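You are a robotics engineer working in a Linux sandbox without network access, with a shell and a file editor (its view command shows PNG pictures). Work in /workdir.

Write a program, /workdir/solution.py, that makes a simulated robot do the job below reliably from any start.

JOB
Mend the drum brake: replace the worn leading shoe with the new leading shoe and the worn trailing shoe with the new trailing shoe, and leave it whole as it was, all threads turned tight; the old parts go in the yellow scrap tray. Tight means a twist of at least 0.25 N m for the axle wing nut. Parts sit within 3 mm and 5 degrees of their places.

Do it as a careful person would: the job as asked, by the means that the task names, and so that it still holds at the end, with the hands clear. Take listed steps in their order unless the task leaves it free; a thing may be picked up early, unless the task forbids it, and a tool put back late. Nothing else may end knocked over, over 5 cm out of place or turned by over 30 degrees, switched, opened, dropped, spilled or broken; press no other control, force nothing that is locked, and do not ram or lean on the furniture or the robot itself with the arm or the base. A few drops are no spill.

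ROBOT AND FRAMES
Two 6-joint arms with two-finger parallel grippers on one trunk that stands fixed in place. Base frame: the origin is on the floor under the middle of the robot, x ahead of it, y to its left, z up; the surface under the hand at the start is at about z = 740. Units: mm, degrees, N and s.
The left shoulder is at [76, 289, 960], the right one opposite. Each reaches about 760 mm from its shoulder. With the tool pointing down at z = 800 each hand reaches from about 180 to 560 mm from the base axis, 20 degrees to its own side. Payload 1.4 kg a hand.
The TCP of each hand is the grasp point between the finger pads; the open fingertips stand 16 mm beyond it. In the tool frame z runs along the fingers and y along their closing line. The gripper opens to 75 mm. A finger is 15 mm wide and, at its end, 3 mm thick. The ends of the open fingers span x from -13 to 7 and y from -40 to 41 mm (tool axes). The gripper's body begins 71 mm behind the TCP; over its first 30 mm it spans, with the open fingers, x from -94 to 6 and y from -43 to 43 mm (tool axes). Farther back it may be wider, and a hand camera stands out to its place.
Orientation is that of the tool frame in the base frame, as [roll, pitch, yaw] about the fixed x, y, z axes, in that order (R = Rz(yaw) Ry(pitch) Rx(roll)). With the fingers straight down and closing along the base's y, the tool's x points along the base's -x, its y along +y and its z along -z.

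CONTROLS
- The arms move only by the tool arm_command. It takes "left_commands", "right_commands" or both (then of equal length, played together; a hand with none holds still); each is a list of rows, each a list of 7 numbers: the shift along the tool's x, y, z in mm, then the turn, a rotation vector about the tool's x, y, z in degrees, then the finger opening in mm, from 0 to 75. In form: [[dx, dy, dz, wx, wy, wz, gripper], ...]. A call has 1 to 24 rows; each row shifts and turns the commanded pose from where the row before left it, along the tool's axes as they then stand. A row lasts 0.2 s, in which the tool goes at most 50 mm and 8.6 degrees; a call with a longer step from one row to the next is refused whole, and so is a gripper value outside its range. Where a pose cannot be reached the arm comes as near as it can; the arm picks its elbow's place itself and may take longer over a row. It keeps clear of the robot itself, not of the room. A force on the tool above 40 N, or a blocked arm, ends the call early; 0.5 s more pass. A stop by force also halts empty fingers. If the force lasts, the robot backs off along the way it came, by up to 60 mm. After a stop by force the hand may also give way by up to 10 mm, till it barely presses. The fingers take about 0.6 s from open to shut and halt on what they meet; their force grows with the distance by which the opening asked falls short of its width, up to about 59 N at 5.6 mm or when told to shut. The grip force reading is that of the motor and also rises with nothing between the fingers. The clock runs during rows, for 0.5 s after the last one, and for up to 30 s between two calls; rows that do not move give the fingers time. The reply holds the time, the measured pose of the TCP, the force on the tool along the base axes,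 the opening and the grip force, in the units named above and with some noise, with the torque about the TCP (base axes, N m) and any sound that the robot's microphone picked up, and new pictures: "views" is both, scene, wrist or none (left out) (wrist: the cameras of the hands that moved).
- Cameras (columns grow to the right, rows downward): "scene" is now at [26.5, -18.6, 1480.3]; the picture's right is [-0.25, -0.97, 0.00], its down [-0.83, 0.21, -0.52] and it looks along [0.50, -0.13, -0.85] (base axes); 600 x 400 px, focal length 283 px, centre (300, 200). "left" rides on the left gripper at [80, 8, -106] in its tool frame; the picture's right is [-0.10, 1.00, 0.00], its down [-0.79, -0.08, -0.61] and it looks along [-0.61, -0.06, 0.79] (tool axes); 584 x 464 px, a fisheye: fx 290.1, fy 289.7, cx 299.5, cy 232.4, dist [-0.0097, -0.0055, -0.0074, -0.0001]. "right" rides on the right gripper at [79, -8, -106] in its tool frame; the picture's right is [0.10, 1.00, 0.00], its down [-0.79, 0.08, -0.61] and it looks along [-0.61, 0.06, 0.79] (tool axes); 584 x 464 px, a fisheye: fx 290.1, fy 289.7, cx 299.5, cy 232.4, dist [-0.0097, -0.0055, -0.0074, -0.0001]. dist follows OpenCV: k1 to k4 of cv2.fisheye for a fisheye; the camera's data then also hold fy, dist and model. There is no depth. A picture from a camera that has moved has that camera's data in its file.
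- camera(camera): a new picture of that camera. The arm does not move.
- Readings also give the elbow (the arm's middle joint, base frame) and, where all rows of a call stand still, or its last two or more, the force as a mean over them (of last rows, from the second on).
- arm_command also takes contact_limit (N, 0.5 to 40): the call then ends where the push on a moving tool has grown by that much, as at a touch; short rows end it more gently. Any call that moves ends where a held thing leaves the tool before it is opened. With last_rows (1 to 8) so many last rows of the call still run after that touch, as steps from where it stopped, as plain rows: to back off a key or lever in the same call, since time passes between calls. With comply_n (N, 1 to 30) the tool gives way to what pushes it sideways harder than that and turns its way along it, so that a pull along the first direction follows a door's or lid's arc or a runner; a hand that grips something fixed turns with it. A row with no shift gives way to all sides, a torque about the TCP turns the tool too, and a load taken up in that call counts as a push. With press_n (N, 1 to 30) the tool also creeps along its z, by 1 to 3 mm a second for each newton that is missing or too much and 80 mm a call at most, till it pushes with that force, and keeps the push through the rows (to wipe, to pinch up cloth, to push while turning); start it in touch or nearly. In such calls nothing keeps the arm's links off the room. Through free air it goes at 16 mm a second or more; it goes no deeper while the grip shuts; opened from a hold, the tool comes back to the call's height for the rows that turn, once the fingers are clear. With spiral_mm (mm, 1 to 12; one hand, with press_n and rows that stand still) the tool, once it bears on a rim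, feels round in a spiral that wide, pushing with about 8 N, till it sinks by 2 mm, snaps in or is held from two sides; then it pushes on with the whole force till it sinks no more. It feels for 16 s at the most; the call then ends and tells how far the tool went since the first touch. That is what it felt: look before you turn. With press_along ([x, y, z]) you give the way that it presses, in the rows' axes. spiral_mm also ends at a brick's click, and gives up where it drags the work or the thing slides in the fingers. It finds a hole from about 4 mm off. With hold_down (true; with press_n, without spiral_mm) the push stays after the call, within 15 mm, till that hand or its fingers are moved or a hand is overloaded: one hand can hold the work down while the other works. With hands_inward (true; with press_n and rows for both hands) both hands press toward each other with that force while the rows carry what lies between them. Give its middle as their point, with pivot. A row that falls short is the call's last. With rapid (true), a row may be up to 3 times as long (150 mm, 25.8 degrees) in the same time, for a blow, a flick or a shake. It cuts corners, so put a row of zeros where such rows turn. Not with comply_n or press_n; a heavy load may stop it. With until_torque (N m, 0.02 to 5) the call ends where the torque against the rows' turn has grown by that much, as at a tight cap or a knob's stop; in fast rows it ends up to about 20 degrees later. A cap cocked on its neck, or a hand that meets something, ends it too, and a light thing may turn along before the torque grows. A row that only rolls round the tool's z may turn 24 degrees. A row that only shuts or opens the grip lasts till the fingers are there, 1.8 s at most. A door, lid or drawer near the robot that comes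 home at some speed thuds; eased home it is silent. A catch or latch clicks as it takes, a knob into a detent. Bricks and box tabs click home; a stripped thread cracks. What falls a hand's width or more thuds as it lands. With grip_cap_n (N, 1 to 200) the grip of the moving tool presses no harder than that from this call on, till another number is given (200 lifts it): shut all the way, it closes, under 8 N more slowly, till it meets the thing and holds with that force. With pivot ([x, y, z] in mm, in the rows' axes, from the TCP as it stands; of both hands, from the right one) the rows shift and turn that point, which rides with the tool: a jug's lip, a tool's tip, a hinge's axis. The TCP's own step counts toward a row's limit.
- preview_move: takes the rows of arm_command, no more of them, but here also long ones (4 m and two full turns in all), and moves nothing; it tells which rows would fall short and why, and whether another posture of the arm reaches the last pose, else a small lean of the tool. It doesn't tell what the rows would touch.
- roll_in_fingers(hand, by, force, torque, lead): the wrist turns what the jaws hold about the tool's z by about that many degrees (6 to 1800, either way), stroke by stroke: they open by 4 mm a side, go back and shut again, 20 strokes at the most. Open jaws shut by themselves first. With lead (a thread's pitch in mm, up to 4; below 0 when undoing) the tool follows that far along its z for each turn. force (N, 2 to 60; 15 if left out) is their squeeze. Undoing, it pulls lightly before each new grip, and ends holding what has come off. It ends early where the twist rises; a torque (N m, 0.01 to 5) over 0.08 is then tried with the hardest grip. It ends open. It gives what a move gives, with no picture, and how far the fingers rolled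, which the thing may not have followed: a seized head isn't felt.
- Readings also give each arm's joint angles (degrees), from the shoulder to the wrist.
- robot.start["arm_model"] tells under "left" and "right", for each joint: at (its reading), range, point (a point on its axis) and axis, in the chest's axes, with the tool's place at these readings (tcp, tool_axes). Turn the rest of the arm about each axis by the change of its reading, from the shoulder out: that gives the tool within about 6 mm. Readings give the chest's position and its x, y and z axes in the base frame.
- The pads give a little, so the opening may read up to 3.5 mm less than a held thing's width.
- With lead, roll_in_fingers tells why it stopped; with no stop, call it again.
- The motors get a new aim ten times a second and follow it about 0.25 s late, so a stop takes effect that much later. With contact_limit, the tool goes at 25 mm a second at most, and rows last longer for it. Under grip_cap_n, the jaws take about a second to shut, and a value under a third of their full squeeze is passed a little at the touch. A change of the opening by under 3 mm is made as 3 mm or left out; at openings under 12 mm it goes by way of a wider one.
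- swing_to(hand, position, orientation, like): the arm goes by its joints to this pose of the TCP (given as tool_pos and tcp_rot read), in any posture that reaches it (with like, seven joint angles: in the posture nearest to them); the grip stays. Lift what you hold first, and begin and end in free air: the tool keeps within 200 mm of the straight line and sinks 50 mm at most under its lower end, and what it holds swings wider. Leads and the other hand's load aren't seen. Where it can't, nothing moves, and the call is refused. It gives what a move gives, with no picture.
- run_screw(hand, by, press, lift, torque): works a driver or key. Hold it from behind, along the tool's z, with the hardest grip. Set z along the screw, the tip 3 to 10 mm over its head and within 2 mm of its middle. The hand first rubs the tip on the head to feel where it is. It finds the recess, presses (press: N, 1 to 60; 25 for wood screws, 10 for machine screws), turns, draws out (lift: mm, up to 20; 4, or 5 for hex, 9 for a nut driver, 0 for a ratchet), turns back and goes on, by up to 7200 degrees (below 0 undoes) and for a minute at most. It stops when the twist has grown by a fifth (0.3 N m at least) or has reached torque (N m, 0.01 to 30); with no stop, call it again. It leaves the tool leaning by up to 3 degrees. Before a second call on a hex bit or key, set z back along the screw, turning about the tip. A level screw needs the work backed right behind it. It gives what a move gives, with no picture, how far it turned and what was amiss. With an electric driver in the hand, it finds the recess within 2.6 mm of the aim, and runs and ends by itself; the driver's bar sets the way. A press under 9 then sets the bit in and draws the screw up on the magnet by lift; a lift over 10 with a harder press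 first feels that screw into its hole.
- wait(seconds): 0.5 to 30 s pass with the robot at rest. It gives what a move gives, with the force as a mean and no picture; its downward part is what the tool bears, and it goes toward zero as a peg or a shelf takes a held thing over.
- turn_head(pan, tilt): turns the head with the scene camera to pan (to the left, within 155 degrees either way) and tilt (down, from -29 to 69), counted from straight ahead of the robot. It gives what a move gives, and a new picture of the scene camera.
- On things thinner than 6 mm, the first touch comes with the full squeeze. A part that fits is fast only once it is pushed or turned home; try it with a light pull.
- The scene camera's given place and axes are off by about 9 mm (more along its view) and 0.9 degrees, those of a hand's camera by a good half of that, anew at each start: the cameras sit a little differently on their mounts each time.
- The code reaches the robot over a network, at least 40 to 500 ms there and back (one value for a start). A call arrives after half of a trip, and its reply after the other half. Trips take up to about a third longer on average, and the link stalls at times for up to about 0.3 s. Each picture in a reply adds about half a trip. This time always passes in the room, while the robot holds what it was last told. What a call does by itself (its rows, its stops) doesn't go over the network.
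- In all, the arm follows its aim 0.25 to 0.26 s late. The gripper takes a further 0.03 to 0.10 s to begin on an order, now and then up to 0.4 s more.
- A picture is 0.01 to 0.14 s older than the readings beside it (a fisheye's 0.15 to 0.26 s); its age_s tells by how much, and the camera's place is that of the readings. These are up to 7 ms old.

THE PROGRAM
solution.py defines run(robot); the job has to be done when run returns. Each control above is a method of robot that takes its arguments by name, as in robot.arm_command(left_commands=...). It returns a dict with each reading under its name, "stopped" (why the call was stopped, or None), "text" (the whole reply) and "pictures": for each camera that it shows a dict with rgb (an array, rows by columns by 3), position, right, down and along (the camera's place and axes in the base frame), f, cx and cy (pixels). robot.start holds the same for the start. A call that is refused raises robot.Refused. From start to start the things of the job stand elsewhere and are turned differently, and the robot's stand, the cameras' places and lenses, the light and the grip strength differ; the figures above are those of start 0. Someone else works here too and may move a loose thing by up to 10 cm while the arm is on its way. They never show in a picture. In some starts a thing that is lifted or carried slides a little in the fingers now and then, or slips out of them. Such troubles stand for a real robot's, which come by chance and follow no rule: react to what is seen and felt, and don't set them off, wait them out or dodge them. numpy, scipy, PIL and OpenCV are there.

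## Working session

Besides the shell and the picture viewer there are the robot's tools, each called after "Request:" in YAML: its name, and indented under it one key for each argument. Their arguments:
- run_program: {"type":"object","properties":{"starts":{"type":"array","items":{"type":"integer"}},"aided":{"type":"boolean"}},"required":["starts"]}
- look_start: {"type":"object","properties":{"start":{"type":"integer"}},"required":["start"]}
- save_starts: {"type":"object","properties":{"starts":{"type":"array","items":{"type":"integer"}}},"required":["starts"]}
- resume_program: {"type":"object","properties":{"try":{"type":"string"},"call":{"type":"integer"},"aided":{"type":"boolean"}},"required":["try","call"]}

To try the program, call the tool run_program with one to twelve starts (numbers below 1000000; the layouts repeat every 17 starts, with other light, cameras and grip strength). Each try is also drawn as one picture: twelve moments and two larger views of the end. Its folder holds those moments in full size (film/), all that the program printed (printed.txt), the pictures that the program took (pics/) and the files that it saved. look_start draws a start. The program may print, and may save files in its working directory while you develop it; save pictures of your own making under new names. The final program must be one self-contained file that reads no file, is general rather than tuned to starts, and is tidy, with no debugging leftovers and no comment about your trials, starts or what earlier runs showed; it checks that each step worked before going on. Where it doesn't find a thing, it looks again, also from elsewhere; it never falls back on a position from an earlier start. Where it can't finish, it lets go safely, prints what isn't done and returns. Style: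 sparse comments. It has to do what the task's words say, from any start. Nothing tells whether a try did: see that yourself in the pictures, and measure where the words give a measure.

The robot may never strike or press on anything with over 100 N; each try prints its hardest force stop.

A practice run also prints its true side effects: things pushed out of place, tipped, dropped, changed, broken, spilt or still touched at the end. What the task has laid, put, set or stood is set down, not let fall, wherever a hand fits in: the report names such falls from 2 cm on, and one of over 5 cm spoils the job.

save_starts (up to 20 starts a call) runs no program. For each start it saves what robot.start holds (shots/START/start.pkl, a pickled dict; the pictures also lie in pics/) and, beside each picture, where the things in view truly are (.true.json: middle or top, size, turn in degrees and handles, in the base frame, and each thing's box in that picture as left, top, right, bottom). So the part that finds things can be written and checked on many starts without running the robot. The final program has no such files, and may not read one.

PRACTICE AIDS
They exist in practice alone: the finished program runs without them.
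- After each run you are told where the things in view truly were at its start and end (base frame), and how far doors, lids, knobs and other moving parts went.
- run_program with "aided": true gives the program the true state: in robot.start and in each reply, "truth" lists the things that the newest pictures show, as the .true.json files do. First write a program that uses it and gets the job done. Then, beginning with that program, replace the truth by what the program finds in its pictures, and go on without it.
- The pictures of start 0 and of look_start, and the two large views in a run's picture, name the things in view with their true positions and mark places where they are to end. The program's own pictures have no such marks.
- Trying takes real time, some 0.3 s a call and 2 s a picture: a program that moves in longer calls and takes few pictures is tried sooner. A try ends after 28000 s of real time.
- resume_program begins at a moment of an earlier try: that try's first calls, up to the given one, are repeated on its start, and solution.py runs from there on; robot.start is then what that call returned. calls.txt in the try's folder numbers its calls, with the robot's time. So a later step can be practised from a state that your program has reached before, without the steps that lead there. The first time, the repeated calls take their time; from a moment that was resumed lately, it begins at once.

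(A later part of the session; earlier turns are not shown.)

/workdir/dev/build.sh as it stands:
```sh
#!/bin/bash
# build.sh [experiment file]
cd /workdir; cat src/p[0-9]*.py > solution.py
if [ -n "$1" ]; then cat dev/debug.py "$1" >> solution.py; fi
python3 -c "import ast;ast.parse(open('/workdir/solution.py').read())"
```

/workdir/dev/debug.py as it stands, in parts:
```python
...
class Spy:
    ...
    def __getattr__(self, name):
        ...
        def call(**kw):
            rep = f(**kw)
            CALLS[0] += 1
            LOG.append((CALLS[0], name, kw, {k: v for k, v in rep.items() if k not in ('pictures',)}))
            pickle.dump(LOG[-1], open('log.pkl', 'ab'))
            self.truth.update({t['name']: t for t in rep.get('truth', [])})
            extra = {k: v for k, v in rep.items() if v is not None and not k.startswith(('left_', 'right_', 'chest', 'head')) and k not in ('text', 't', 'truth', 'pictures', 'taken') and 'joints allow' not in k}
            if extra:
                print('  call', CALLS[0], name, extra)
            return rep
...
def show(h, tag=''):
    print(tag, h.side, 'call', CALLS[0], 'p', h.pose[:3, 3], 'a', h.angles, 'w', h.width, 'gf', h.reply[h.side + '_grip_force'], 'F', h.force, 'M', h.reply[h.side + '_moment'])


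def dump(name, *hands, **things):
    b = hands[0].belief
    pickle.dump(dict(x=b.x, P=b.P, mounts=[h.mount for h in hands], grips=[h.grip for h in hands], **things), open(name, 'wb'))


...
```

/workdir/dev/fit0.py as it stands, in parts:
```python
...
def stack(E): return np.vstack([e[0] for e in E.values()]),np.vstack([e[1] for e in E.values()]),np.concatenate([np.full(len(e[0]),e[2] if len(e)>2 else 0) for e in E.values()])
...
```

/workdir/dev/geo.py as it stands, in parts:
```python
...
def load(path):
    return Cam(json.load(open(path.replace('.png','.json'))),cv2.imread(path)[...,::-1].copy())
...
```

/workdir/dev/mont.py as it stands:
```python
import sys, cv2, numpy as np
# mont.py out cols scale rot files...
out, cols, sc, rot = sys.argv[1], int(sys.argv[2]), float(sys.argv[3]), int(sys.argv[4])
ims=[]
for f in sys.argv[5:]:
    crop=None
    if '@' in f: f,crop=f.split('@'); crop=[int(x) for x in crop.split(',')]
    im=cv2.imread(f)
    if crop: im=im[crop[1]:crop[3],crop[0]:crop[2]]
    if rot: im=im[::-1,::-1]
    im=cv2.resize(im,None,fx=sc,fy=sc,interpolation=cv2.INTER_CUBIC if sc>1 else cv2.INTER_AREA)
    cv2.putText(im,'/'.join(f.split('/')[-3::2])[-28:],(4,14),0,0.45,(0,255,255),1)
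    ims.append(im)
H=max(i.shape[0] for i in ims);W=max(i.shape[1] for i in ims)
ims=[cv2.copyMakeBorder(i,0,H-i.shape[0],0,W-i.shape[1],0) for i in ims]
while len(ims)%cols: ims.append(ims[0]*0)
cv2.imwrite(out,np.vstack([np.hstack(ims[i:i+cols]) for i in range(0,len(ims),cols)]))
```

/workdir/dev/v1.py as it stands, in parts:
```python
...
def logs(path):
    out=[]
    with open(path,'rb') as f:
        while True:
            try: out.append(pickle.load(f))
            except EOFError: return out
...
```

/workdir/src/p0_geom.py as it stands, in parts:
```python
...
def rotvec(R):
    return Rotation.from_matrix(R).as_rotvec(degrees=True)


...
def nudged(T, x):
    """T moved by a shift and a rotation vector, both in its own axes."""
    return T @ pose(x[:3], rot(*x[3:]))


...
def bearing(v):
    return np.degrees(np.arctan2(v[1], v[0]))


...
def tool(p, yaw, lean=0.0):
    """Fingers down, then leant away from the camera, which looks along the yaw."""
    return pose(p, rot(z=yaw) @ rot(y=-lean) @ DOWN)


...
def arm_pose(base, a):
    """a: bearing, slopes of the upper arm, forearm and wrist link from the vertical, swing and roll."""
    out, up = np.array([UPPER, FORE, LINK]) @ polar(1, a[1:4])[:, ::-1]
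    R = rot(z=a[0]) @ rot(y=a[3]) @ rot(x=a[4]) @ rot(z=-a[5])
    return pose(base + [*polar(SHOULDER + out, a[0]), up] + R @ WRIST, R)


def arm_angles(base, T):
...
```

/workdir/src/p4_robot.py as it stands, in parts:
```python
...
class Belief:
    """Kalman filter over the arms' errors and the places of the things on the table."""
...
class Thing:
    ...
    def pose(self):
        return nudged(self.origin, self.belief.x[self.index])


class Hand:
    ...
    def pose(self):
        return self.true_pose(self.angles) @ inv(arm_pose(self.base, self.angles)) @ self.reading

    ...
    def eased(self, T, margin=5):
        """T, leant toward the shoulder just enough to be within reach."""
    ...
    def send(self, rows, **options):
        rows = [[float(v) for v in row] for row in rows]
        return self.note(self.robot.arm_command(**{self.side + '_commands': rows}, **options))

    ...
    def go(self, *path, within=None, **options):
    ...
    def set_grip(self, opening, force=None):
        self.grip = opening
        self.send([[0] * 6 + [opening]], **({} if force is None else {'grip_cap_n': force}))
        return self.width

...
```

View /tmp/a.png

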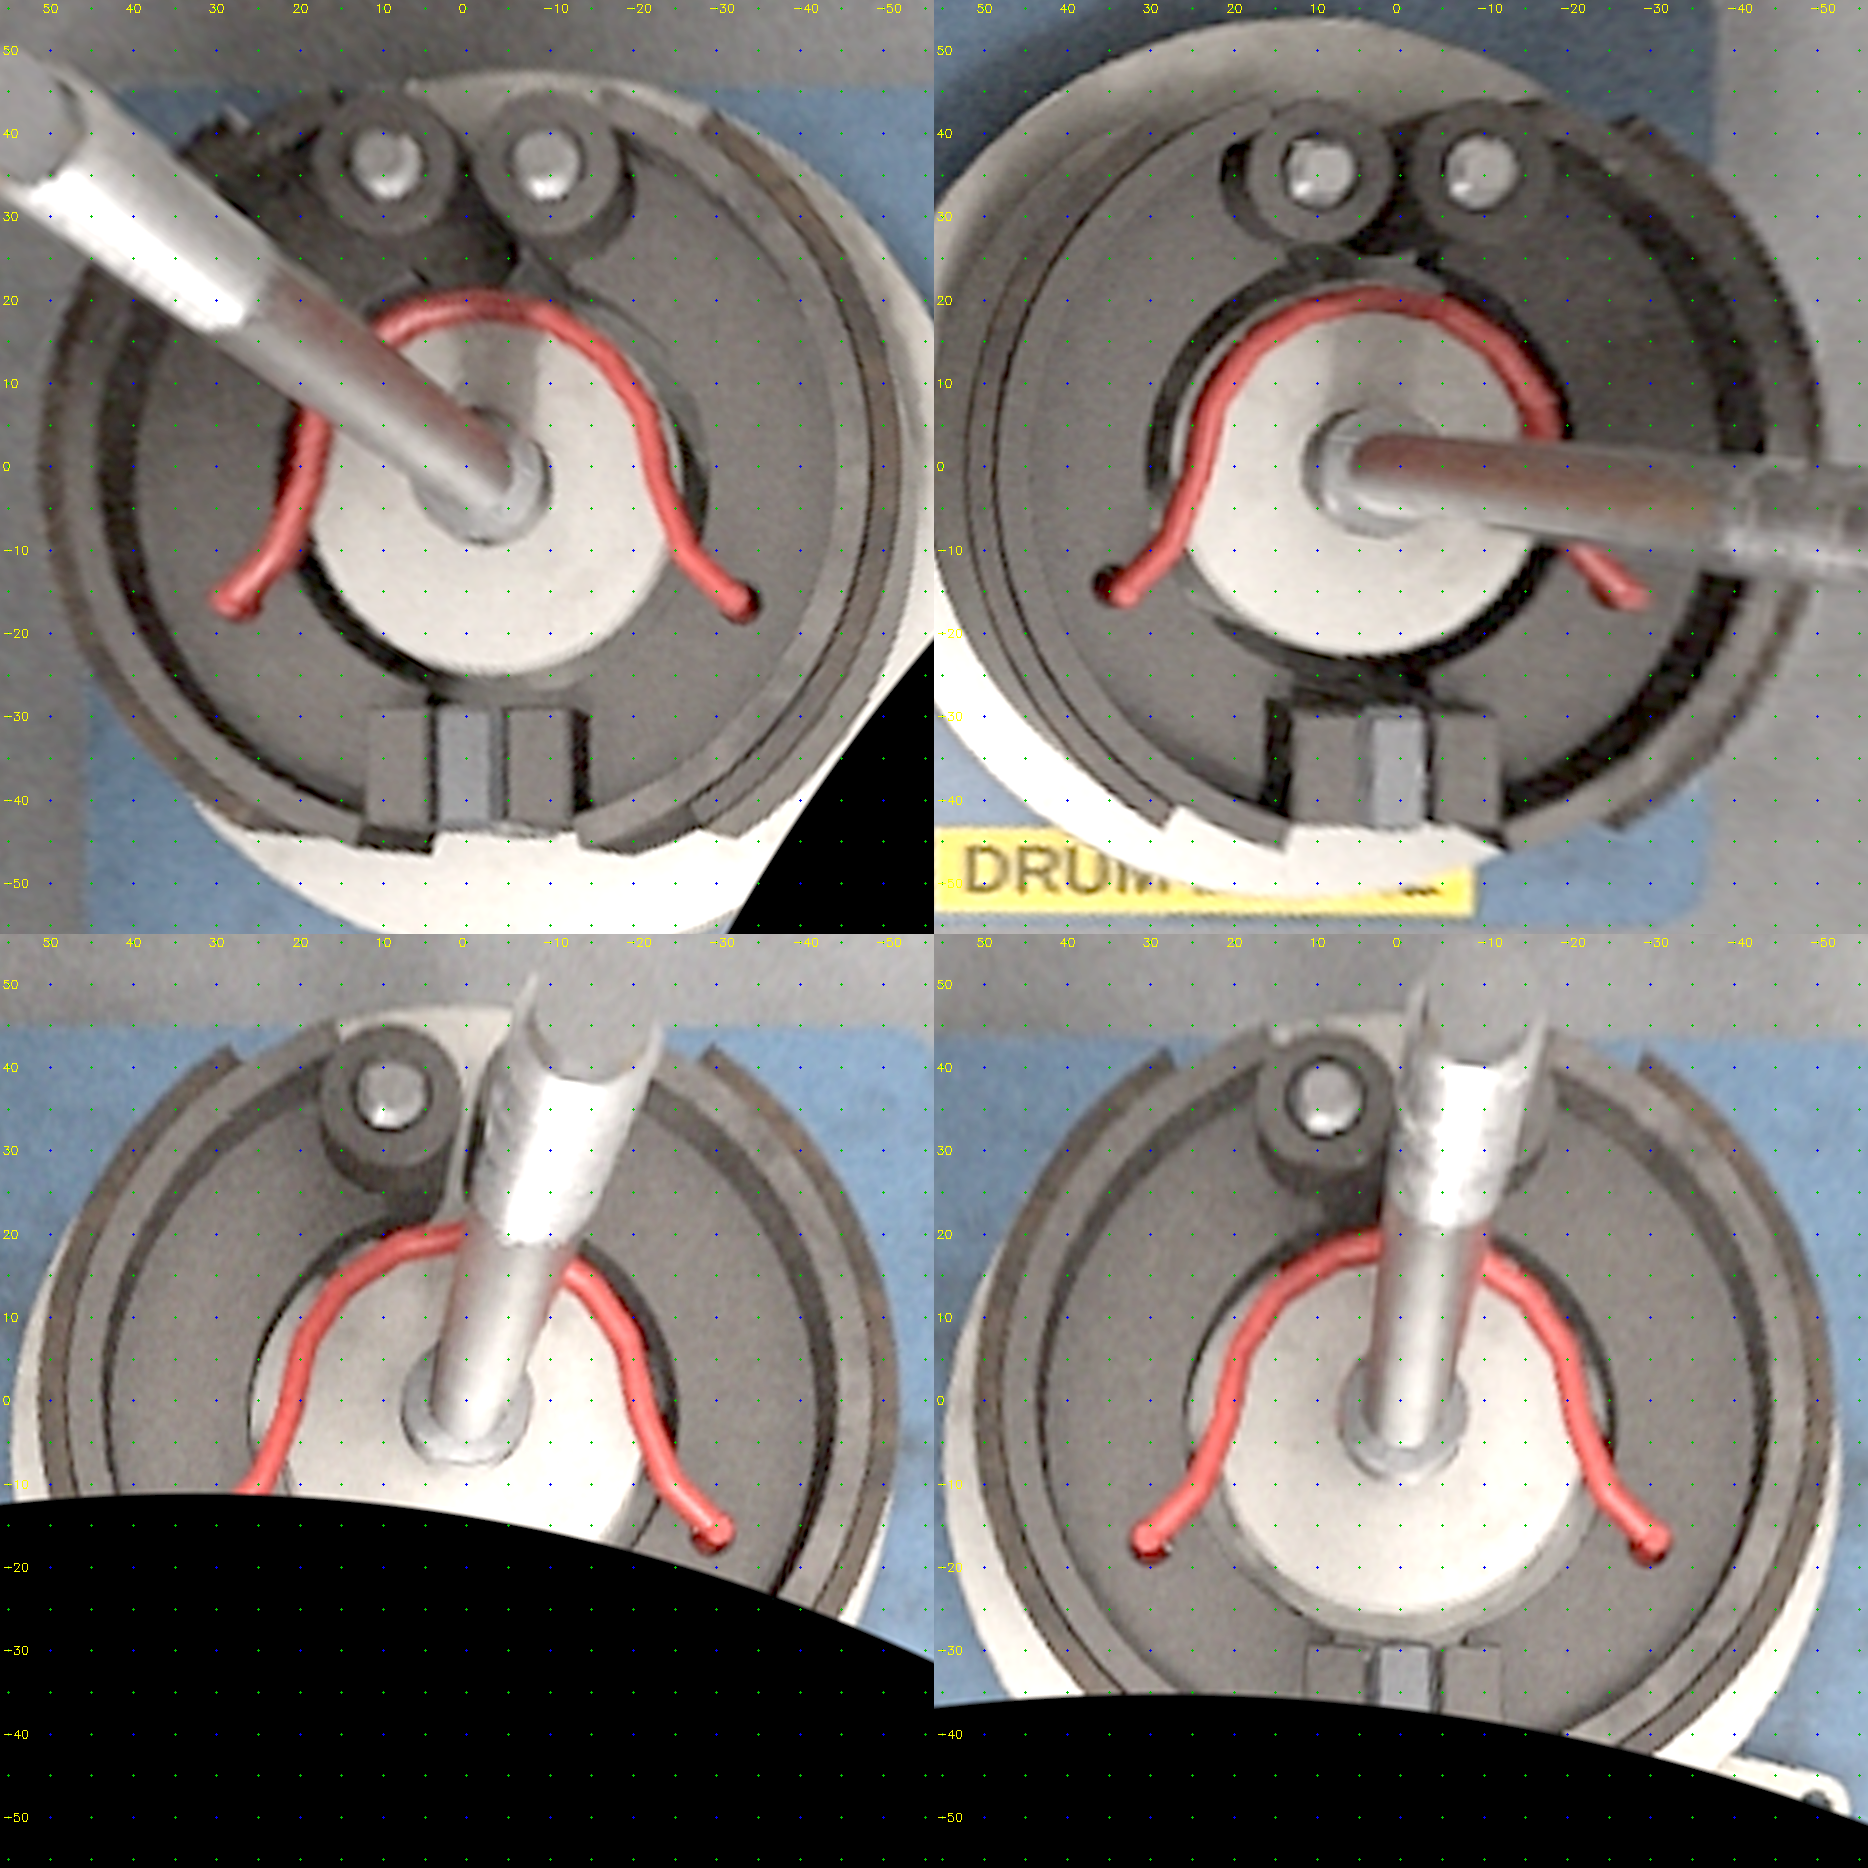

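```bash
cd /workdir; sed -i "s/k not in ('text', 't', 'truth', 'pictures', 'taken')/k not in ('text', 't', 'truth', 'pictures', 'taken', 'stops so far')/" dev/debug.py; cat > dev/x6.py <<'E'


def run(robot):
    robot = Spy(robot)
    B = Belief()
    L, R = Hand(robot, 'left', B), Hand(robot, 'right', B)
    pickle.dump({k: v for k, v in robot.start.items() if k != 'pictures'}, open('start.pkl', 'wb'))
    rng = np.random.default_rng(1)
    for H, s in ((L, 1), (R, -1)):
        H.go(tool([330, s * 330, 1000], 0), settle=3)
    for H, s in ((L, 1), (R, -1)):
        for k in range(5):
            c = np.array([rng.uniform(400, 520), s * rng.uniform(20, 250), rng.uniform(915, 940)])
            T = H.eased(tool(c, bearing(c - H.base) + rng.uniform(-45, 45), rng.uniform(20, 30)), 20)
            H.go(T, settle=3)
            for j in range(8):
                d = rng.normal(size=3) * rng.choice([1, 3, 8]) * (rng.random(3) < .6)
                H.send([[*(H.reading[:3, :3].T @ d), *(rng.normal(size=3) * rng.choice([0, 1])), 75]] + [[0] * 6 + [75]] * 3)
        H.set_grip(0)
        H.go(tool([330, s * 200, 900], -s * 20, 15), tool([330, s * 200, 780], -s * 20, 15), settle=3)
        for j in range(8):
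            H.send([[*(H.reading[:3, :3].T @ [0, 0, -4]), 0, 0, 0, 0]] * 2 + [[0] * 7] * 3); show(H)
        H.send([[*(H.reading[:3, :3].T @ [0, 0, 16]), 0, 0, 0, 0]] * 6 + [[0] * 7] * 3); show(H)
        H.go(tool([330, s * 330, 1000], 0), settle=3)
E
dev/build.sh dev/x6.py
```

```text
(no output)
```

Request:
run_program:
  starts: [8,5]
  aided: true

```text
start 8: the program ran to its end; ended at 184 s after 116 calls; force stops 2, the hardest at 44 N; side effects: none; picture: runs/012_start8/film.png
truly, at the start (base frame, mm): brake back plate middle [485.0, 77.0, 798.0], turned -90.0 degrees; new leading shoe middle [381.0, 373.0, 755.0], turned -4.0 degrees; new trailing shoe middle [475.0, 328.0, 758.0], turned 90.0 degrees; brake drum middle [485.0, 77.0, 807.0], turned -90.0 degrees; axle wing nut middle [485.0, 77.0, 849.0], turned -90.0 degrees; tray top [435.0, -164.0, 744.0], turned -107.0 degrees; yellow scrap tray middle [435.0, -164.0, 757.0], turned -107.0 degrees; brake parts board middle [545.0, 342.0, 749.0], turned -90.0 degrees
truly, at the end (base frame, mm): brake back plate middle [485.0, 77.0, 798.0], turned -90.0 degrees; new leading shoe middle [381.0, 373.0, 755.0], turned -4.0 degrees; new trailing shoe middle [475.0, 328.0, 758.0], turned 90.0 degrees; brake drum middle [485.0, 77.0, 807.0], turned -90.0 degrees; axle wing nut middle [485.0, 77.0, 849.0], turned -90.0 degrees; tray top [435.0, -165.0, 744.0], turned -107.0 degrees; yellow scrap tray middle [435.0, -165.0, 757.0], turned -107.0 degrees; brake parts board middle [545.0, 342.0, 749.0], turned -90.0 degrees
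0.03, -0.04, -0.02]
 left call 55 p [332.2 200.2 750.6] a [-20.3  23.8 145.4 164.9  -0.4   0.2] w 0.0 gf 35.0 F [-7.3  3.3 24.3] M [-0.03, -0.09, -0.03]
 left call 56 p [330.3 200.7 748.1] a [-20.4  24.3 145.9 165.4  -0.5   0.3] w 0.0 gf 34.6 F [-9.7  3.8 33. ] M [-0.08, -0.12, 0.01]
  call 57 arm_command {'stopped': 'stopped in row 2 (left hand): the force on the tool passed its limit at 44 N (the readings are from after the stop); the commanded pose is now the measured one', 'stopped in row 2 (left hand)': 'the force on the tool passed its limit at 44 N (the readings are from after the stop); the commanded pose is now the measured one'}
 left call 57 p [328.1 202.  751.6] a [-20.3  23.7 144.9 166.3  -0.4   0.1] w 0.0 gf 0.1 F [ 0.9 -0.6  1.3] M [0.02, 0.03, 0.01]
 left call 58 p [329.  202.  840.9] a [-20.2   8.1 122.8 165.6  -0.4  -0. ] w 0.0 gf 0.0 F [-0.1  0.5 -0.9] M [-0.01, -0.04, 0.02]
 right call 107 p [ 330.4 -198.7  787.4] a [ 20.7  15.8 136.6 164.1   0.5  -0.8] w 0.0 gf 39.2 F [-3.9 -1.2 15.3] M [-0.02, -0.1, -0.01]
 right call 108 p [ 330.4 -198.8  786.6] a [ 20.7  16.  136.8 164.2   0.5  -0.8] w 0.0 gf 39.3 F [-8.5 -2.2 24.2] M [-0.08, -0.21, 0.0]
 right call 109 p [ 329.3 -199.1  784.2] a [ 20.7  16.5 137.3 164.6   0.5  -0.7] w 0.0 gf 39.9 F [-9.6 -2.7 31.3] M [-0.02, -0.24, -0.01]
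  call 110 arm_command {'stopped': 'stopped in row 3 (right hand): the force on the tool passed its limit at 42 N (the readings are from after the stop); the commanded pose is now the measured one', 'stopped in row 3 (right hand)': 'the force on the tool passed its limit at 42 N (the readings are from after the stop); the commanded pose is now the measured one'}
 right call 110 p [ 325.5 -198.7  789.5] a [ 21.1  15.7 135.8 165.7   0.6  -0.9] w 0.0 gf 0.1 F [-0.6  0.5  0.2] M [0.02, 0.05, 0.02]
 right call 111 p [ 331.1 -197.1  787.7] a [ 21.   16.1 136.4 164.3   0.5  -0.8] w 0.0 gf 0.3 F [-3.2 -1.1 13.6] M [-0.03, -0.06, 0.02]
 right call 112 p [ 331.1 -197.1  787.2] a [ 21.   16.2 136.5 164.3   0.5  -0.8] w 0.0 gf 0.8 F [-4.8 -1.6 21.2] M [-0.05, -0.11, -0.01]
 right call 113 p [ 330.6 -197.1  785.7] a [ 21.1  16.5 136.9 164.4   0.7  -0.9] w 0.0 gf 0.2 F [-7.2 -2.4 29.6] M [-0.02, -0.18, 0.01]
 right call 114 p [ 329.8 -198.4  783.3] a [ 20.9  17.  137.4 164.8   0.6  -0.8] w 0.0 gf 0.8 F [-10.   -2.7  35.5] M [-0.04, -0.24, -0.07]
 right call 115 p [ 327.3 -199.2  844.3] a [ 20.9   7.  122.1 165.    0.6  -0.9] w 0.0 gf 0.1 F [ 0.1 -0.1 -1. ] M [-0.02, 0.0, 0.01]

start 5: the program ran to its end; ended at 187 s after 116 calls; force stops 2, the hardest at 43 N; side effects: none; picture: runs/012_start5/film.png
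truly, at the start (base frame, mm): brake back plate middle [492.0, 64.0, 798.0], turned -85.0 degrees; new leading shoe middle [479.0, 266.0, 758.0], turned -90.0 degrees; new trailing shoe middle [479.0, 349.0, 758.0], turned 90.0 degrees; brake drum middle [492.0, 64.0, 807.0], turned -85.0 degrees; axle wing nut middle [492.0, 64.0, 849.0], turned -85.0 degrees; tray top [536.0, -204.0, 744.0], turned -78.0 degrees; yellow scrap tray middle [536.0, -204.0, 757.0], turned -78.0 degrees; brake parts board middle [549.0, 362.0, 749.0], turned -90.0 degrees
truly, at the end (base frame, mm): brake back plate middle [492.0, 64.0, 798.0], turned -85.0 degrees; new leading shoe middle [479.0, 266.0, 758.0], turned -90.0 degrees; new trailing shoe middle [479.0, 349.0, 758.0], turned 90.0 degrees; brake drum middle [492.0, 64.0, 807.0], turned -85.0 degrees; axle wing nut middle [492.0, 64.0, 849.0], turned -85.0 degrees; tray top [536.0, -204.0, 744.0], turned -78.0 degrees; brake parts board middle [549.0, 362.0, 749.0], turned -90.0 degrees; yellow scrap tray middle [536.0, -204.0, 757.0], turned -78.0 degrees
.   1.2 19.3] M [0.05, 0.03, 0.04]
 left call 55 p [330.9 200.7 754.9] a [-20.2  22.8 144.4 165.1  -0.2   0.2] w 0.0 gf 38.7 F [-7.3  2.7 28.5] M [0.06, 0.06, 0.04]
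  call 56 arm_command {'stopped': 'stopped in row 4 (left hand): the force on the tool passed its limit at 41 N (the readings are from after the stop); the commanded pose is now the measured one', 'stopped in row 4 (left hand)': 'the force on the tool passed its limit at 41 N (the readings are from after the stop); the commanded pose is now the measured one'}
 left call 56 p [327.6 201.4 757.3] a [-20.3  22.6 143.4 166.5  -0.2   0.2] w 0.0 gf 0.1 F [-9.4  2.6 37.8] M [0.0, 0.04, -0.02]
 left call 57 p [331.4 200.  755.8] a [-20.3  22.9 143.9 165.5  -0.2   0.3] w 0.0 gf 0.0 F [-3.   1.1 13.8] M [-0.03, 0.08, 0.0]
 left call 58 p [328.3 201.5 837.2] a [-20.2   8.9 123.7 166.1  -0.1   0.1] w 0.0 gf 0.1 F [-0.   0.1 -0.4] M [0.01, 0.03, 0.04]
 right call 107 p [ 333.  -195.4  776.7] a [ 20.9  18.3 139.2 163.9   0.1  -1. ] w 0.0 gf 34.6 F [ 0.2 -0.1  0.9] M [0.01, -0.05, -0.02]
 right call 108 p [ 332.7 -195.2  769.1] a [ 21.   19.8 141.1 163.9   0.1  -1. ] w 0.0 gf 34.6 F [ 0.1 -0.2  0.8] M [0.01, 0.02, 0.0]
 right call 109 p [ 332.3 -195.8  760.7] a [ 20.9  21.4 143.3 163.9   0.1  -0.9] w 0.0 gf 34.1 F [-0.1 -0.1  1. ] M [0.01, 0.0, -0.01]
 right call 110 p [ 332.7 -195.4  757.9] a [ 20.9  22.  143.9 163.9   0.1  -1. ] w 0.0 gf 34.3 F [-1.4 -0.8  8.4] M [0.0, 0.02, -0.04]
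 right call 111 p [ 332.6 -195.3  757.3] a [ 21.   22.1 144.1 163.9   0.1  -1. ] w 0.0 gf 34.3 F [-3.7 -1.5 16.6] M [-0.02, 0.08, 0.03]
 right call 112 p [ 332.5 -195.5  756.5] a [ 20.9  22.3 144.2 164.    0.1  -1. ] w 0.0 gf 34.1 F [-6.5 -2.3 26.8] M [-0.04, 0.12, -0.01]
 right call 113 p [ 330.7 -196.   753.7] a [ 21.   23.  144.7 164.7   0.1  -1. ] w 0.0 gf 34.5 F [-7.9 -2.6 32.9] M [-0.05, 0.15, 0.02]
  call 114 arm_command {'stopped': 'stopped in row 3 (right hand): the force on the tool passed its limit at 43 N (the readings are from after the stop); the commanded pose is now the measured one', 'stopped in row 3 (right hand)': 'the force on the tool passed its limit at 43 N (the readings are from after the stop); the commanded pose is now the measured one'}
 right call 114 p [ 328.3 -197.6  759.3] a [ 20.8  22.  143.2 165.6   0.1  -1. ] w 0.0 gf 0.0 F [-0.3  1.   0.3] M [-0.03, 0.06, -0.04]
 right call 115 p [ 327.3 -196.8  846.1] a [ 21.    7.1 121.7 165.1   0.1  -1. ] w 0.0 gf 0.1 F [ 0.1 -0.2 -1.3] M [0.05, -0.02, 0.02]
```

```bash
cd /workdir; cat > dev/ident.py <<'E'
exec(open('/workdir/dev/v1.py').read())
def rd(r,s): return pose(r[s+'_tool_pos'],Rotation.from_euler('xyz',r[s+'_tcp_rot'],degrees=True).as_matrix())
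def jq(a): return np.array([a[0],a[1],a[2]-a[1],a[3]-a[2],a[4],a[5]])
def qa(q): return np.array([q[0],q[1],q[1]+q[2],q[1]+q[2]+q[3],q[4],q[5]])
def jac(base,q):
    T=arm_pose(base,qa(q)); J=np.zeros((6,6))
    for i in range(6):
        e=np.zeros(6); e[i]=1e-3; U=arm_pose(base,qa(q+e))
        J[:3,i]=(U[:3,3]-T[:3,3])/1000/np.radians(1e-3); J[3:,i]=rotvec(U[:3,:3]@T[:3,:3].T)/1e-3
    return J
if __name__=='__main__':
  for run in sys.argv[1:]:
    st=pickle.load(open(run+'/start.pkl','rb')); LG=logs(run+'/log.pkl')
    for s,sg in(('left',1),('right',-1)):
        base=np.array([60,300*sg,0])+st['chest position']; aim=rd(st,s); prev=jq(arm_angles(base,aim)[0])
        print(run,s)
        for n,name,kw,r in LG:
            if s+'_commands' not in kw: continue
            for row in kw[s+'_commands']: aim=nudged(aim,np.array(row[:6]))
            T=rd(r,s); q=jq(arm_angles(base,T)[0]); qc=jq(arm_angles(base,aim)[0])
            F=np.r_[r.get(s+'_mean force',r[s+'_force']),r[s+'_moment']]
            print(n,'move',qc-prev,'lag',q-qc,'tau',jac(base,q).T@F,'dp',(T[:3,3]-aim[:3,3]).round(1),'STOP' if r['stopped'] else '', [k for k in r if 'reach' in k])
            prev=qc
            if r['stopped']: break
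E
python3 dev/ident.py runs/012_start8 | cut -c1-200 | sed -n 1,60p
```

```text
runs/012_start8 left
1 move [ 20.07  -1.03  -5.18   6.02  -0.46 -20.07] lag [-0.13  0.01  0.6  -0.6   0.1   0.43] tau [-0.01  0.08  0.2   0.11  0.05  0.03] dp [ 0.3 -1.2 -2.7]  []
3 move [-16.49  11.72   2.87 -32.08 -15.45  45.46] lag [ 0.3  -0.43  0.65  0.38  0.51 -0.16] tau [ 0.09  0.44  0.92  0.58  0.01 -0.11] dp [-4.4  1.5 -0.7]  []
4 move [-0.2   0.51 -1.14  1.05 -0.73  0.78] lag [ 0.28 -0.54  0.65 -0.33  0.3  -0.38] tau [ 0.25  0.38  0.8   0.52 -0.09 -0.1 ] dp [-1.5  1.7  0.5]  []
5 move [ 0.14  1.11 -1.01 -0.14  0.04 -0.14] lag [ 0.07 -0.58  0.53 -0.05  0.16 -0.15] tau [ 0.19  0.23  0.69  0.52 -0.05 -0.06] dp [-2.   0.5  1.2]  []
6 move [-0.2   0.2   0.49 -0.64 -0.06  0.2 ] lag [ 0.19 -0.51  0.08  0.09  0.28 -0.33] tau [ 0.22  0.    0.12  0.12 -0.09 -0.03] dp [-0.5  0.8  2.9]  []
7 move [ 0.15  1.11 -1.57  0.42  0.04 -0.15] lag [ 0.06 -0.39  0.35  0.03  0.22 -0.13] tau [-0.05  0.36  0.93  0.66  0.04 -0.09] dp [-1.6  0.2  0.8]  []
8 move [0. 0. 0. 0. 0. 0.] lag [ 0.07 -0.37  0.3   0.06  0.22 -0.13] tau [ 0.01  0.18  0.4   0.27  0.02 -0.05] dp [-1.5  0.2  0.9]  []
9 move [-1.12  0.8  -2.67  1.23 -0.78  1.95] lag [ 0.3  -0.23  0.03  0.08  0.32 -0.38] tau [ 0.22  0.38  0.86  0.62 -0.06 -0.11] dp [-0.3  1.6  1.3]  []
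10 move [-0.9  -0.04 -0.26  0.16 -1.04  0.02] lag [ 0.25 -0.28  0.36 -0.04  0.31  0.02] tau [-0.04  0.04  0.02 -0.04  0.05 -0.02] dp [-1.2  1.2  0.1]  []
11 move [-0.35 -1.19  2.69 -2.78 -1.09  1.1 ] lag [ 0.37  0.43 -0.48  0.66  0.51 -0.29] tau [-0.07 -0.26 -0.75 -0.55 -0.01  0.09] dp [-0.6  1.6 -1.3]  []
12 move [ -0.65 -15.09  20.65  -9.84  23.21 -54.58] lag [-0.12  0.24 -0.11 -0.14 -0.41  0.44] tau [ 0.13 -0.14 -0.53 -0.37 -0.07 -0.04] dp [ 0.9 -0.1 -0.8]  []
13 move [ 0.5   0.13 -0.33  0.24  0.2  -0.46] lag [-0.42  0.11  0.25 -0.4  -0.55  0.53] tau [-0.12  0.07  0.15  0.1   0.   -0.  ] dp [-0.2 -1.4 -1.6]  []
14 move [-0.6  -1.44  1.87 -2.13 -0.79 -1.09] lag [ 0.02  0.41 -0.32  0.4   0.16  0.42] tau [ 0.08 -0.15 -0.7  -0.49 -0.05 -0.04] dp [-0.5 -0.6 -1.2]  []
15 move [-1.19  0.51 -0.93  0.69 -1.3   2.1 ] lag [ 0.01 -0.08  0.3  -0.2   0.12 -0.04] tau [ 0.19  0.27  0.66  0.41 -0.11 -0.01] dp [-0.8 -0.1 -0.9]  []
16 move [ 0.85  0.42  0.58 -0.97  0.36 -0.77] lag [-0.23 -0.23 -0.18  0.09 -0.17  0.3 ] tau [-0.23 -0.03  0.16  0.18  0.09  0.04] dp [ 0.4 -1.3  2.2]  []
17 move [-0.06 -1.04  0.45 -0.41 -0.16  0.09] lag [-0.26  0.62 -0.39  0.33 -0.08  0.2 ] tau [ 0.03  0.08 -0.16 -0.2  -0.01  0.  ] dp [-0.2 -1.5 -2. ]  []
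18 move [-0.05 -0.31  0.02  0.3  -0.02  0.04] lag [-0.18  0.38 -0.27  0.05 -0.07  0.16] tau [-0.08 -0.02 -0.35 -0.28  0.07  0.02] dp [ 0.7 -1.2 -0.9]  []
19 move [-0.35  0.66 -0.73  1.59 -0.82  1.44] lag [ 0.15 -0.14  0.01  0.05  0.25 -0.18] tau [-0.02  0.18  0.51  0.32  0.02 -0.01] dp [-0.1  0.4  0.7]  []
20 move [-2.72  1.86 -2.31  1.16 -0.52  0.5 ] lag [ 0.12 -0.19  0.2  -0.07  0.08 -0.14] tau [ 0.07  0.22  0.59  0.37 -0.    0.01] dp [-0.4  0.8  0.2]  []
21 move [ -6.23  24.36 -35.99  11.86   3.41  -1.35] lag [-0.01 -0.38  0.19  0.17 -0.37  0.15] tau [ 0.07  0.35  0.85  0.69 -0.04  0.03] dp [-0.9  1.3  1.8]  []
22 move [ 0.42  0.82 -0.29  0.24  1.37 -0.61] lag [-0.17 -0.46 -0.02  0.16 -0.28  0.22] tau [ 0.02  0.04  0.32  0.33 -0.03  0.05] dp [-0.7 -0.5  3.5]  []
23 move [-0.02 -0.5   0.68 -0.61  0.25 -1.17] lag [-0.17 -0.1  -0.4   0.38 -0.22  0.13] tau [-0.14 -0.32 -0.57 -0.38  0.02 -0.01] dp [-0.2 -0.8  2.5]  []
24 move [-0.79  1.5  -2.39  0.82 -0.31  0.73] lag [ 0.13 -0.23  0.31 -0.14  0.03 -0.24] tau [ 0.15  0.49  1.    0.75 -0.06 -0.  ] dp [-0.   1.3  0.3]  []
25 move [-0.45 -1.89  4.25 -2.4  -0.18  0.42] lag [ 0.19  0.71 -0.25  0.36  0.33 -0.46] tau [ 0.1  -0.28 -0.84 -0.67 -0.02 -0.05] dp [-0.3  1.2 -4.6]  []
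26 move [-0.07 -0.46  0.88 -0.71  0.09 -0.66] lag [ 0.17  0.44 -0.16  0.32  0.23  0.05] tau [ 0.09  0.14  0.04 -0.03 -0.05 -0.02] dp [-0.5  1.  -2.9]  []
27 move [-0.1  -0.13  0.66 -0.54 -0.04  0.09] lag [ 0.19  0.37 -0.23  0.35  0.2  -0.05] tau [ 0.26 -0.18 -0.58 -0.45 -0.09 -0.01] dp [-0.2  1.2 -2. ]  []
28 move [-2.04  0.91 -2.18  1.1  -0.81  1.88] lag [ 0.22 -0.41  0.31 -0.27  0.54 -0.37] tau [ 0.07  0.25  0.71  0.59 -0.    0.01] dp [0.3 0.5 2. ]  []
29 move [-0.4   0.19 -1.46  0.95  0.21  0.45] lag [ 0.15 -0.21  0.4  -0.18  0.11 -0.4 ] tau [ 0.02 -0.02 -0.04 -0.04 -0.02 -0.  ] dp [-0.1  1.4 -0.2]  []
30 move [ -9.48 -11.08  18.33  -7.77  -1.78   2.09] lag [-0.14  0.5  -0.04 -0.11  0.26  0.04] tau [ 0.1  -0.24 -1.   -0.78 -0.07 -0.06] dp [-0.9 -1.6 -3.2]  []
31 move [ 0.27 -1.28  2.14 -2.2   0.32 -0.19] lag [-0.19  0.47  0.04 -0.02  0.03  0.2 ] tau [-0.08 -0.05 -0.48 -0.43  0.02 -0.03] dp [-1.4 -1.1 -3.5]  []
32 move [ 0.    0.13  0.46 -0.59  0.   -0.  ] lag [-0.16  0.26 -0.11  0.04  0.08  0.19] tau [-0.14 -0.32 -0.45 -0.22  0.05  0.01] dp [-0.8 -1.3 -1.3]  []
33 move [-0.42  0.25 -0.45  0.5  -1.14  0.17] lag [ 0.04  0.07  0.21 -0.31  0.3   0.04] tau [ 0.1   0.33  0.69  0.43 -0.04 -0.01] dp [-0.2 -0.5 -1.3]  []
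34 move [-0.34 -0.6   1.19 -0.33 -0.04  1.08] lag [ 0.04  0.45  0.13 -0.27  0.18 -0.04] tau [ 0.04  0.11 -0.06 -0.13 -0.02 -0.02] dp [-0.  -0.3 -3.6]  []
35 move [ 1.4  -1.77  2.42 -0.54 -0.12 -0.98] lag [-0.27  0.71 -0.42 -0.01  0.18  0.3 ] tau [-0.13 -0.15 -0.61 -0.45  0.04 -0.02] dp [-0.3 -3.1 -2.7]  []
36 move [-0.31 -0.51  0.21 -0.17 -0.89  0.41] lag [ 0.08  0.26  0.14 -0.13  0.5  -0.03] tau [-0.09 -0.13 -0.6  -0.46  0.02 -0.03] dp [-0.8 -0.4 -2.5]  []
37 move [-0.01  0.26  0.81 -1.07 -0.    0.01] lag [ 0.07  0.09 -0.13  0.22  0.55 -0.1 ] tau [ 0.02 -0.37 -0.52 -0.26  0.01  0.02] dp [-0.8 -0.6 -0.2]  []
38 move [-0.66  0.48 -0.77  0.77 -1.68  0.63] lag [ 0.15 -0.29  0.46 -0.37  0.21 -0.12] tau [ 0.23  0.21  0.75  0.55 -0.08 -0.02] dp [-0.1  0.8 -0.1]  []
39 move [ 5.08  1.74 -5.73  4.45 -0.88  8.04] lag [-0.25 -0.56  0.7  -0.45  0.24 -0.36] tau [-0.05  0.5   1.08  0.69  0.02 -0.01] dp [-2.2 -1.2  0.6]  []
40 move [-1.25  1.42 -1.08 -0.31 -0.52  1.14] lag [ 0.1  -0.6   0.64 -0.04  0.24 -0.13] tau [-0.05  0.44  1.04  0.71  0.05 -0.02] dp [-2.1  1.5  0.9]  []
41 move [-0.25 -1.37  2.05 -1.2   0.44 -0.46] lag [ 0.11  0.21  0.27 -0.17 -0.14  0.18] tau [ 0.16 -0.23 -0.82 -0.6  -0.08 -0.04] dp [-0.   1.4 -2.8]  []
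42 move [-0.7   0.73 -0.94  0.22 -0.3   0.64] lag [ 0.   -0.35  0.3  -0.06  0.08  0.09] tau [ 0.04  0.61  1.31  0.87 -0.   -0.05] dp [-1.   0.3  0.9]  []
43 move [0. 0. 0. 0. 0. 0.] lag [-0.01 -0.34  0.27 -0.03  0.07  0.1 ] tau [ 0.13  0.15  0.38  0.26 -0.06 -0.02] dp [-1.   0.2  1. ]  []
44 move [-0.  0. -0.  0. -0.  0.] lag [-0.   -0.32  0.24 -0.03  0.07  0.09] tau [ 0.15  0.15  0.47  0.35 -0.05 -0.  ] dp [-0.9  0.2  1. ]  []
45 move [-0.18  0.69 -1.11  1.23 -0.88  1.57] lag [ 0.01 -0.36  0.27 -0.07  0.14 -0.2 ] tau [ 0.12  0.23  0.65  0.45 -0.05 -0.03] dp [-0.8  0.3  1.2]  []
46 move [ 0.56 -1.53  1.06 -0.67  1.31  1.74] lag [-0.17  0.39  0.09  0.06 -0.11 -0.21] tau [-0.15 -0.16 -0.7  -0.55  0.02 -0.02] dp [-1.2 -0.1 -3.4]  []
47 move [ 0.15  0.88 -1.23  0.37  0.98  0.  ] lag [-0.08 -0.4   0.6  -0.27 -0.28 -0.19] tau [-0.01  0.26  0.51  0.32 -0.02 -0.01] dp [-1.1  1.1 -0.1]  []
48 move [0. 0. 0. 0. 0. 0.] lag [-0.05 -0.34  0.47 -0.24  0.01  0.05] tau [-0.04  0.2   0.35  0.24  0.02  0.01] dp [-1.1  0.2  0.2]  []
49 move [ 13.33  -4.91  44.12 -28.73  -0.01  -6.43] lag [-0.19 -0.08 -0.24  0.13 -0.27  0.1 ] tau [-0.03 -0.27 -0.24 -0.06 -0.01 -0.  ] dp [ 1.4 -0.8  1.1]  []
50 move [-0.01  1.52  0.48 -2.   -0.    0.01] lag [-0.06 -0.16 -0.13 -0.02 -0.24 -0.03] tau [-0.04 -0.26 -0.06  0.06  0.03  0.03] dp [ 1.6 -0.2  1.1]  []
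51 move [-0.01  1.57  0.43 -1.99 -0.    0.01] lag [-0.   -0.35 -0.12  0.17 -0.22 -0.08] tau [-0.03 -0.21 -0.18 -0.03  0.   -0.01] dp [1.6 0.2 1.9]  []
52 move [-0.01  1.62  0.36 -1.98 -0.    0.01] lag [ 0.03 -0.44 -0.03  0.26 -0.21 -0.12] tau [ 0.04 -0.15  0.17  0.17 -0.02  0.03] dp [0.9 0.6 2. ]  []
53 move [-0.01  1.67  0.3  -1.96 -0.    0.01] lag [ 0.07 -0.55 -0.08  0.43 -0.23 -0.06] tau [-0.08 -0.25 -0.15  0.    0.04  0.02] dp [1.1 0.7 2.6]  []
54 move [-0.01  1.71  0.23 -1.94 -0.    0.01] lag [ 0.08 -2.18 -0.27  2.15 -0.23 -0.07] tau [-0.01 -2.74 -0.44  0.62  0.01 -0.02] dp [ 1.5  0.6 10.2]  []
55 move [-0.01  1.75  0.17 -1.92 -0.    0.01] lag [ 0.03 -3.9  -0.58  4.28 -0.22 -0.11] tau [ 0.14 -4.98 -0.45  1.37 -0.11 -0.06] dp [ 1.5  0.3 18.4]  []
56 move [-0.01  1.79  0.1  -1.89 -0.    0.01] lag [-0.06 -5.17 -0.65  6.12 -0.34 -0.03] tau [ 0.08 -6.77 -0.68  1.81 -0.04 -0.  ] dp [-0.3  0.9 23.9]  []
57 move [-0.01  1.83  0.02 -1.85 -0.    0.01] lag [ 0.04 -7.6  -1.13  9.93 -0.28 -0.22] tau [-0.06 -0.53 -0.65 -0.24  0.03  0.02] dp [-2.6  2.2 35.4] STOP []
runs/012_start8 right
2 move [-50.69  -9.69   4.75   5.29  -0.35  50.58] lag [ 0.22 -0.31  0.23 -0.36  0.46 -0.32] tau [ 0.08  0.12  0.38  0.2  -0.03 -0.01] dp [ 0.4 -0.1  0.3]  []
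60 move [ 28.93  11.57   4.05 -38.13   8.03 -25.36] lag [ 0.03 -0.03  0.16 -0.19  0.36  0.12] tau [ 0.07  0.09  0.52  0.42 -0.04  0.03] dp [ 0.3 -0.8 -0.4]  []
```

```bash
cd /workdir; cat > dev/ident2.py <<'E'
__name__='x'
exec(open('/workdir/dev/ident.py').read())
from scipy.optimize import least_squares
def series(run,s,sg):
    st=pickle.load(open(run+'/start.pkl','rb')); LG=logs(run+'/log.pkl')
    base=np.array([60,300*sg,0])+st['chest position']; aim=rd(st,s); q0=jq(arm_angles(base,aim)[0]); out=[]; t=0
    for n,name,kw,r in LG:
        if s+'_commands' in kw:
            qs=[jq(arm_angles(base,aim)[0])]
            for row in kw[s+'_commands']: aim=nudged(aim,np.array(row[:6])); qs.append(jq(arm_angles(base,aim)[0]))
            if r['stopped'] or r[s+'_mean force'][2]>4 if s+'_mean force' in r else r['stopped']: break
            out.append((r['t']-t,np.array(qs),jq(arm_angles(base,rd(r,s))[0])))
        t=r['t']
    return out
def sim(S,p,dt=.02):
    h,cr,tau,bias=p.reshape(4,6); res=[]
    for (a,b) in zip(S,S[1:]):
        T,qs,qe=b; q=a[2].copy(); n=len(qs)-1
        ts=np.arange(-(T-0.2*n-0.5),0.2*n+0.5,dt)
        A=np.stack([np.interp(ts-0.12,np.arange(n+1)*.2,qs[:,j]) for j in range(6)],1)
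        for aa in A:
            e=aa+bias-q; q+=dt*(np.clip(e,-h,h)*cr+(e-np.clip(e,-h,h))/np.maximum(tau,dt))
        res.append(q-qe)
    return np.array(res)
for run in('runs/012_start8','runs/012_start5'):
    for s,sg in(('left',1),('right',-1)):
        S=series(run,s,sg)
        p0=np.r_[[.4]*6,[.1]*6,[.1]*6,[0]*6]
        f=least_squares(lambda p:sim(S,p).ravel(),p0,max_nfev=8,loss='soft_l1',f_scale=.1,diff_step=None,jac_sparsity=np.tile(np.eye(6),(len(S)-1,4)))
        print(run,s,len(S),'dt',np.median([x[0]-.2*(len(x[1])-1) for x in S])); print(f.x.reshape(4,6)); print('rms',sim(S,f.x).std(0), 'raw',np.std([x[2]-x[1][-1] for x in S],0))
E
time python3 dev/ident2.py
```

```text
runs/012_start8 left 52 dt 0.5999999999999985
[[ 0.23  0.42  0.28  0.37  0.24  0.24]
 [ 0.3   0.09  0.18  0.66  0.09  0.22]
 [ 0.01  0.15  0.15 -0.07  0.33  0.24]
 [-0.03  0.02  0.11  0.    0.    0.02]]
rms [0.1  0.13 0.19 0.18 0.12 0.12] raw [0.17 0.38 0.31 0.25 0.26 0.23]
runs/012_start8 right 47 dt 0.6000000000000056
[[ 0.19  0.35  0.18  0.21  0.36  0.2 ]
 [ 0.33  0.    0.19  0.13  0.08  0.06]
 [ 0.09  0.24  0.12  0.28  0.13  0.32]
 [-0.08  0.13  0.02 -0.32  0.42  0.03]]
rms [0.1  0.16 0.2  0.2  0.12 0.16] raw [0.15 0.36 0.25 0.29 0.32 0.27]
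runs/012_start5 left 51 dt 0.6000000000000003
[[ 0.18  0.41  0.23  0.26  0.31  0.19]
 [ 0.25  0.16  0.23  0.37  0.25  0.16]
 [ 0.11  0.25  0.16  0.04  0.24  0.06]
 [-0.12 -0.    0.13 -0.01 -0.01  0.07]]
rms [0.07 0.13 0.21 0.19 0.13 0.08] raw [0.15 0.37 0.28 0.27 0.24 0.16]
runs/012_start5 right 51 dt 0.6000000000000056
[[ 0.21  0.52  0.31  0.43  0.33  0.4 ]
 [ 0.22  0.12  0.1   0.33 -0.01  0.26]
 [ 0.05 -0.18 -0.01 -0.23 -0.01 -0.01]
 [-0.05  0.16 -0.1  -0.02  0.23  0.03]]
rms [0.08 0.21 0.35 0.26 0.12 0.11] raw [0.16 0.41 0.41 0.36 0.29 0.26]
real	0m5.619s
user	0m5.673s
sys	0m0.070s
```

```bash
cd /workdir; python3 dev/mont.py /tmp/a.png 3 2.1 1 $(for i in 032 042 046 049 053 060 064 067 075; do echo runs/005_start1/pics/${i}_left.png@150,30,450,330; done)
```

```text
(no output)
```

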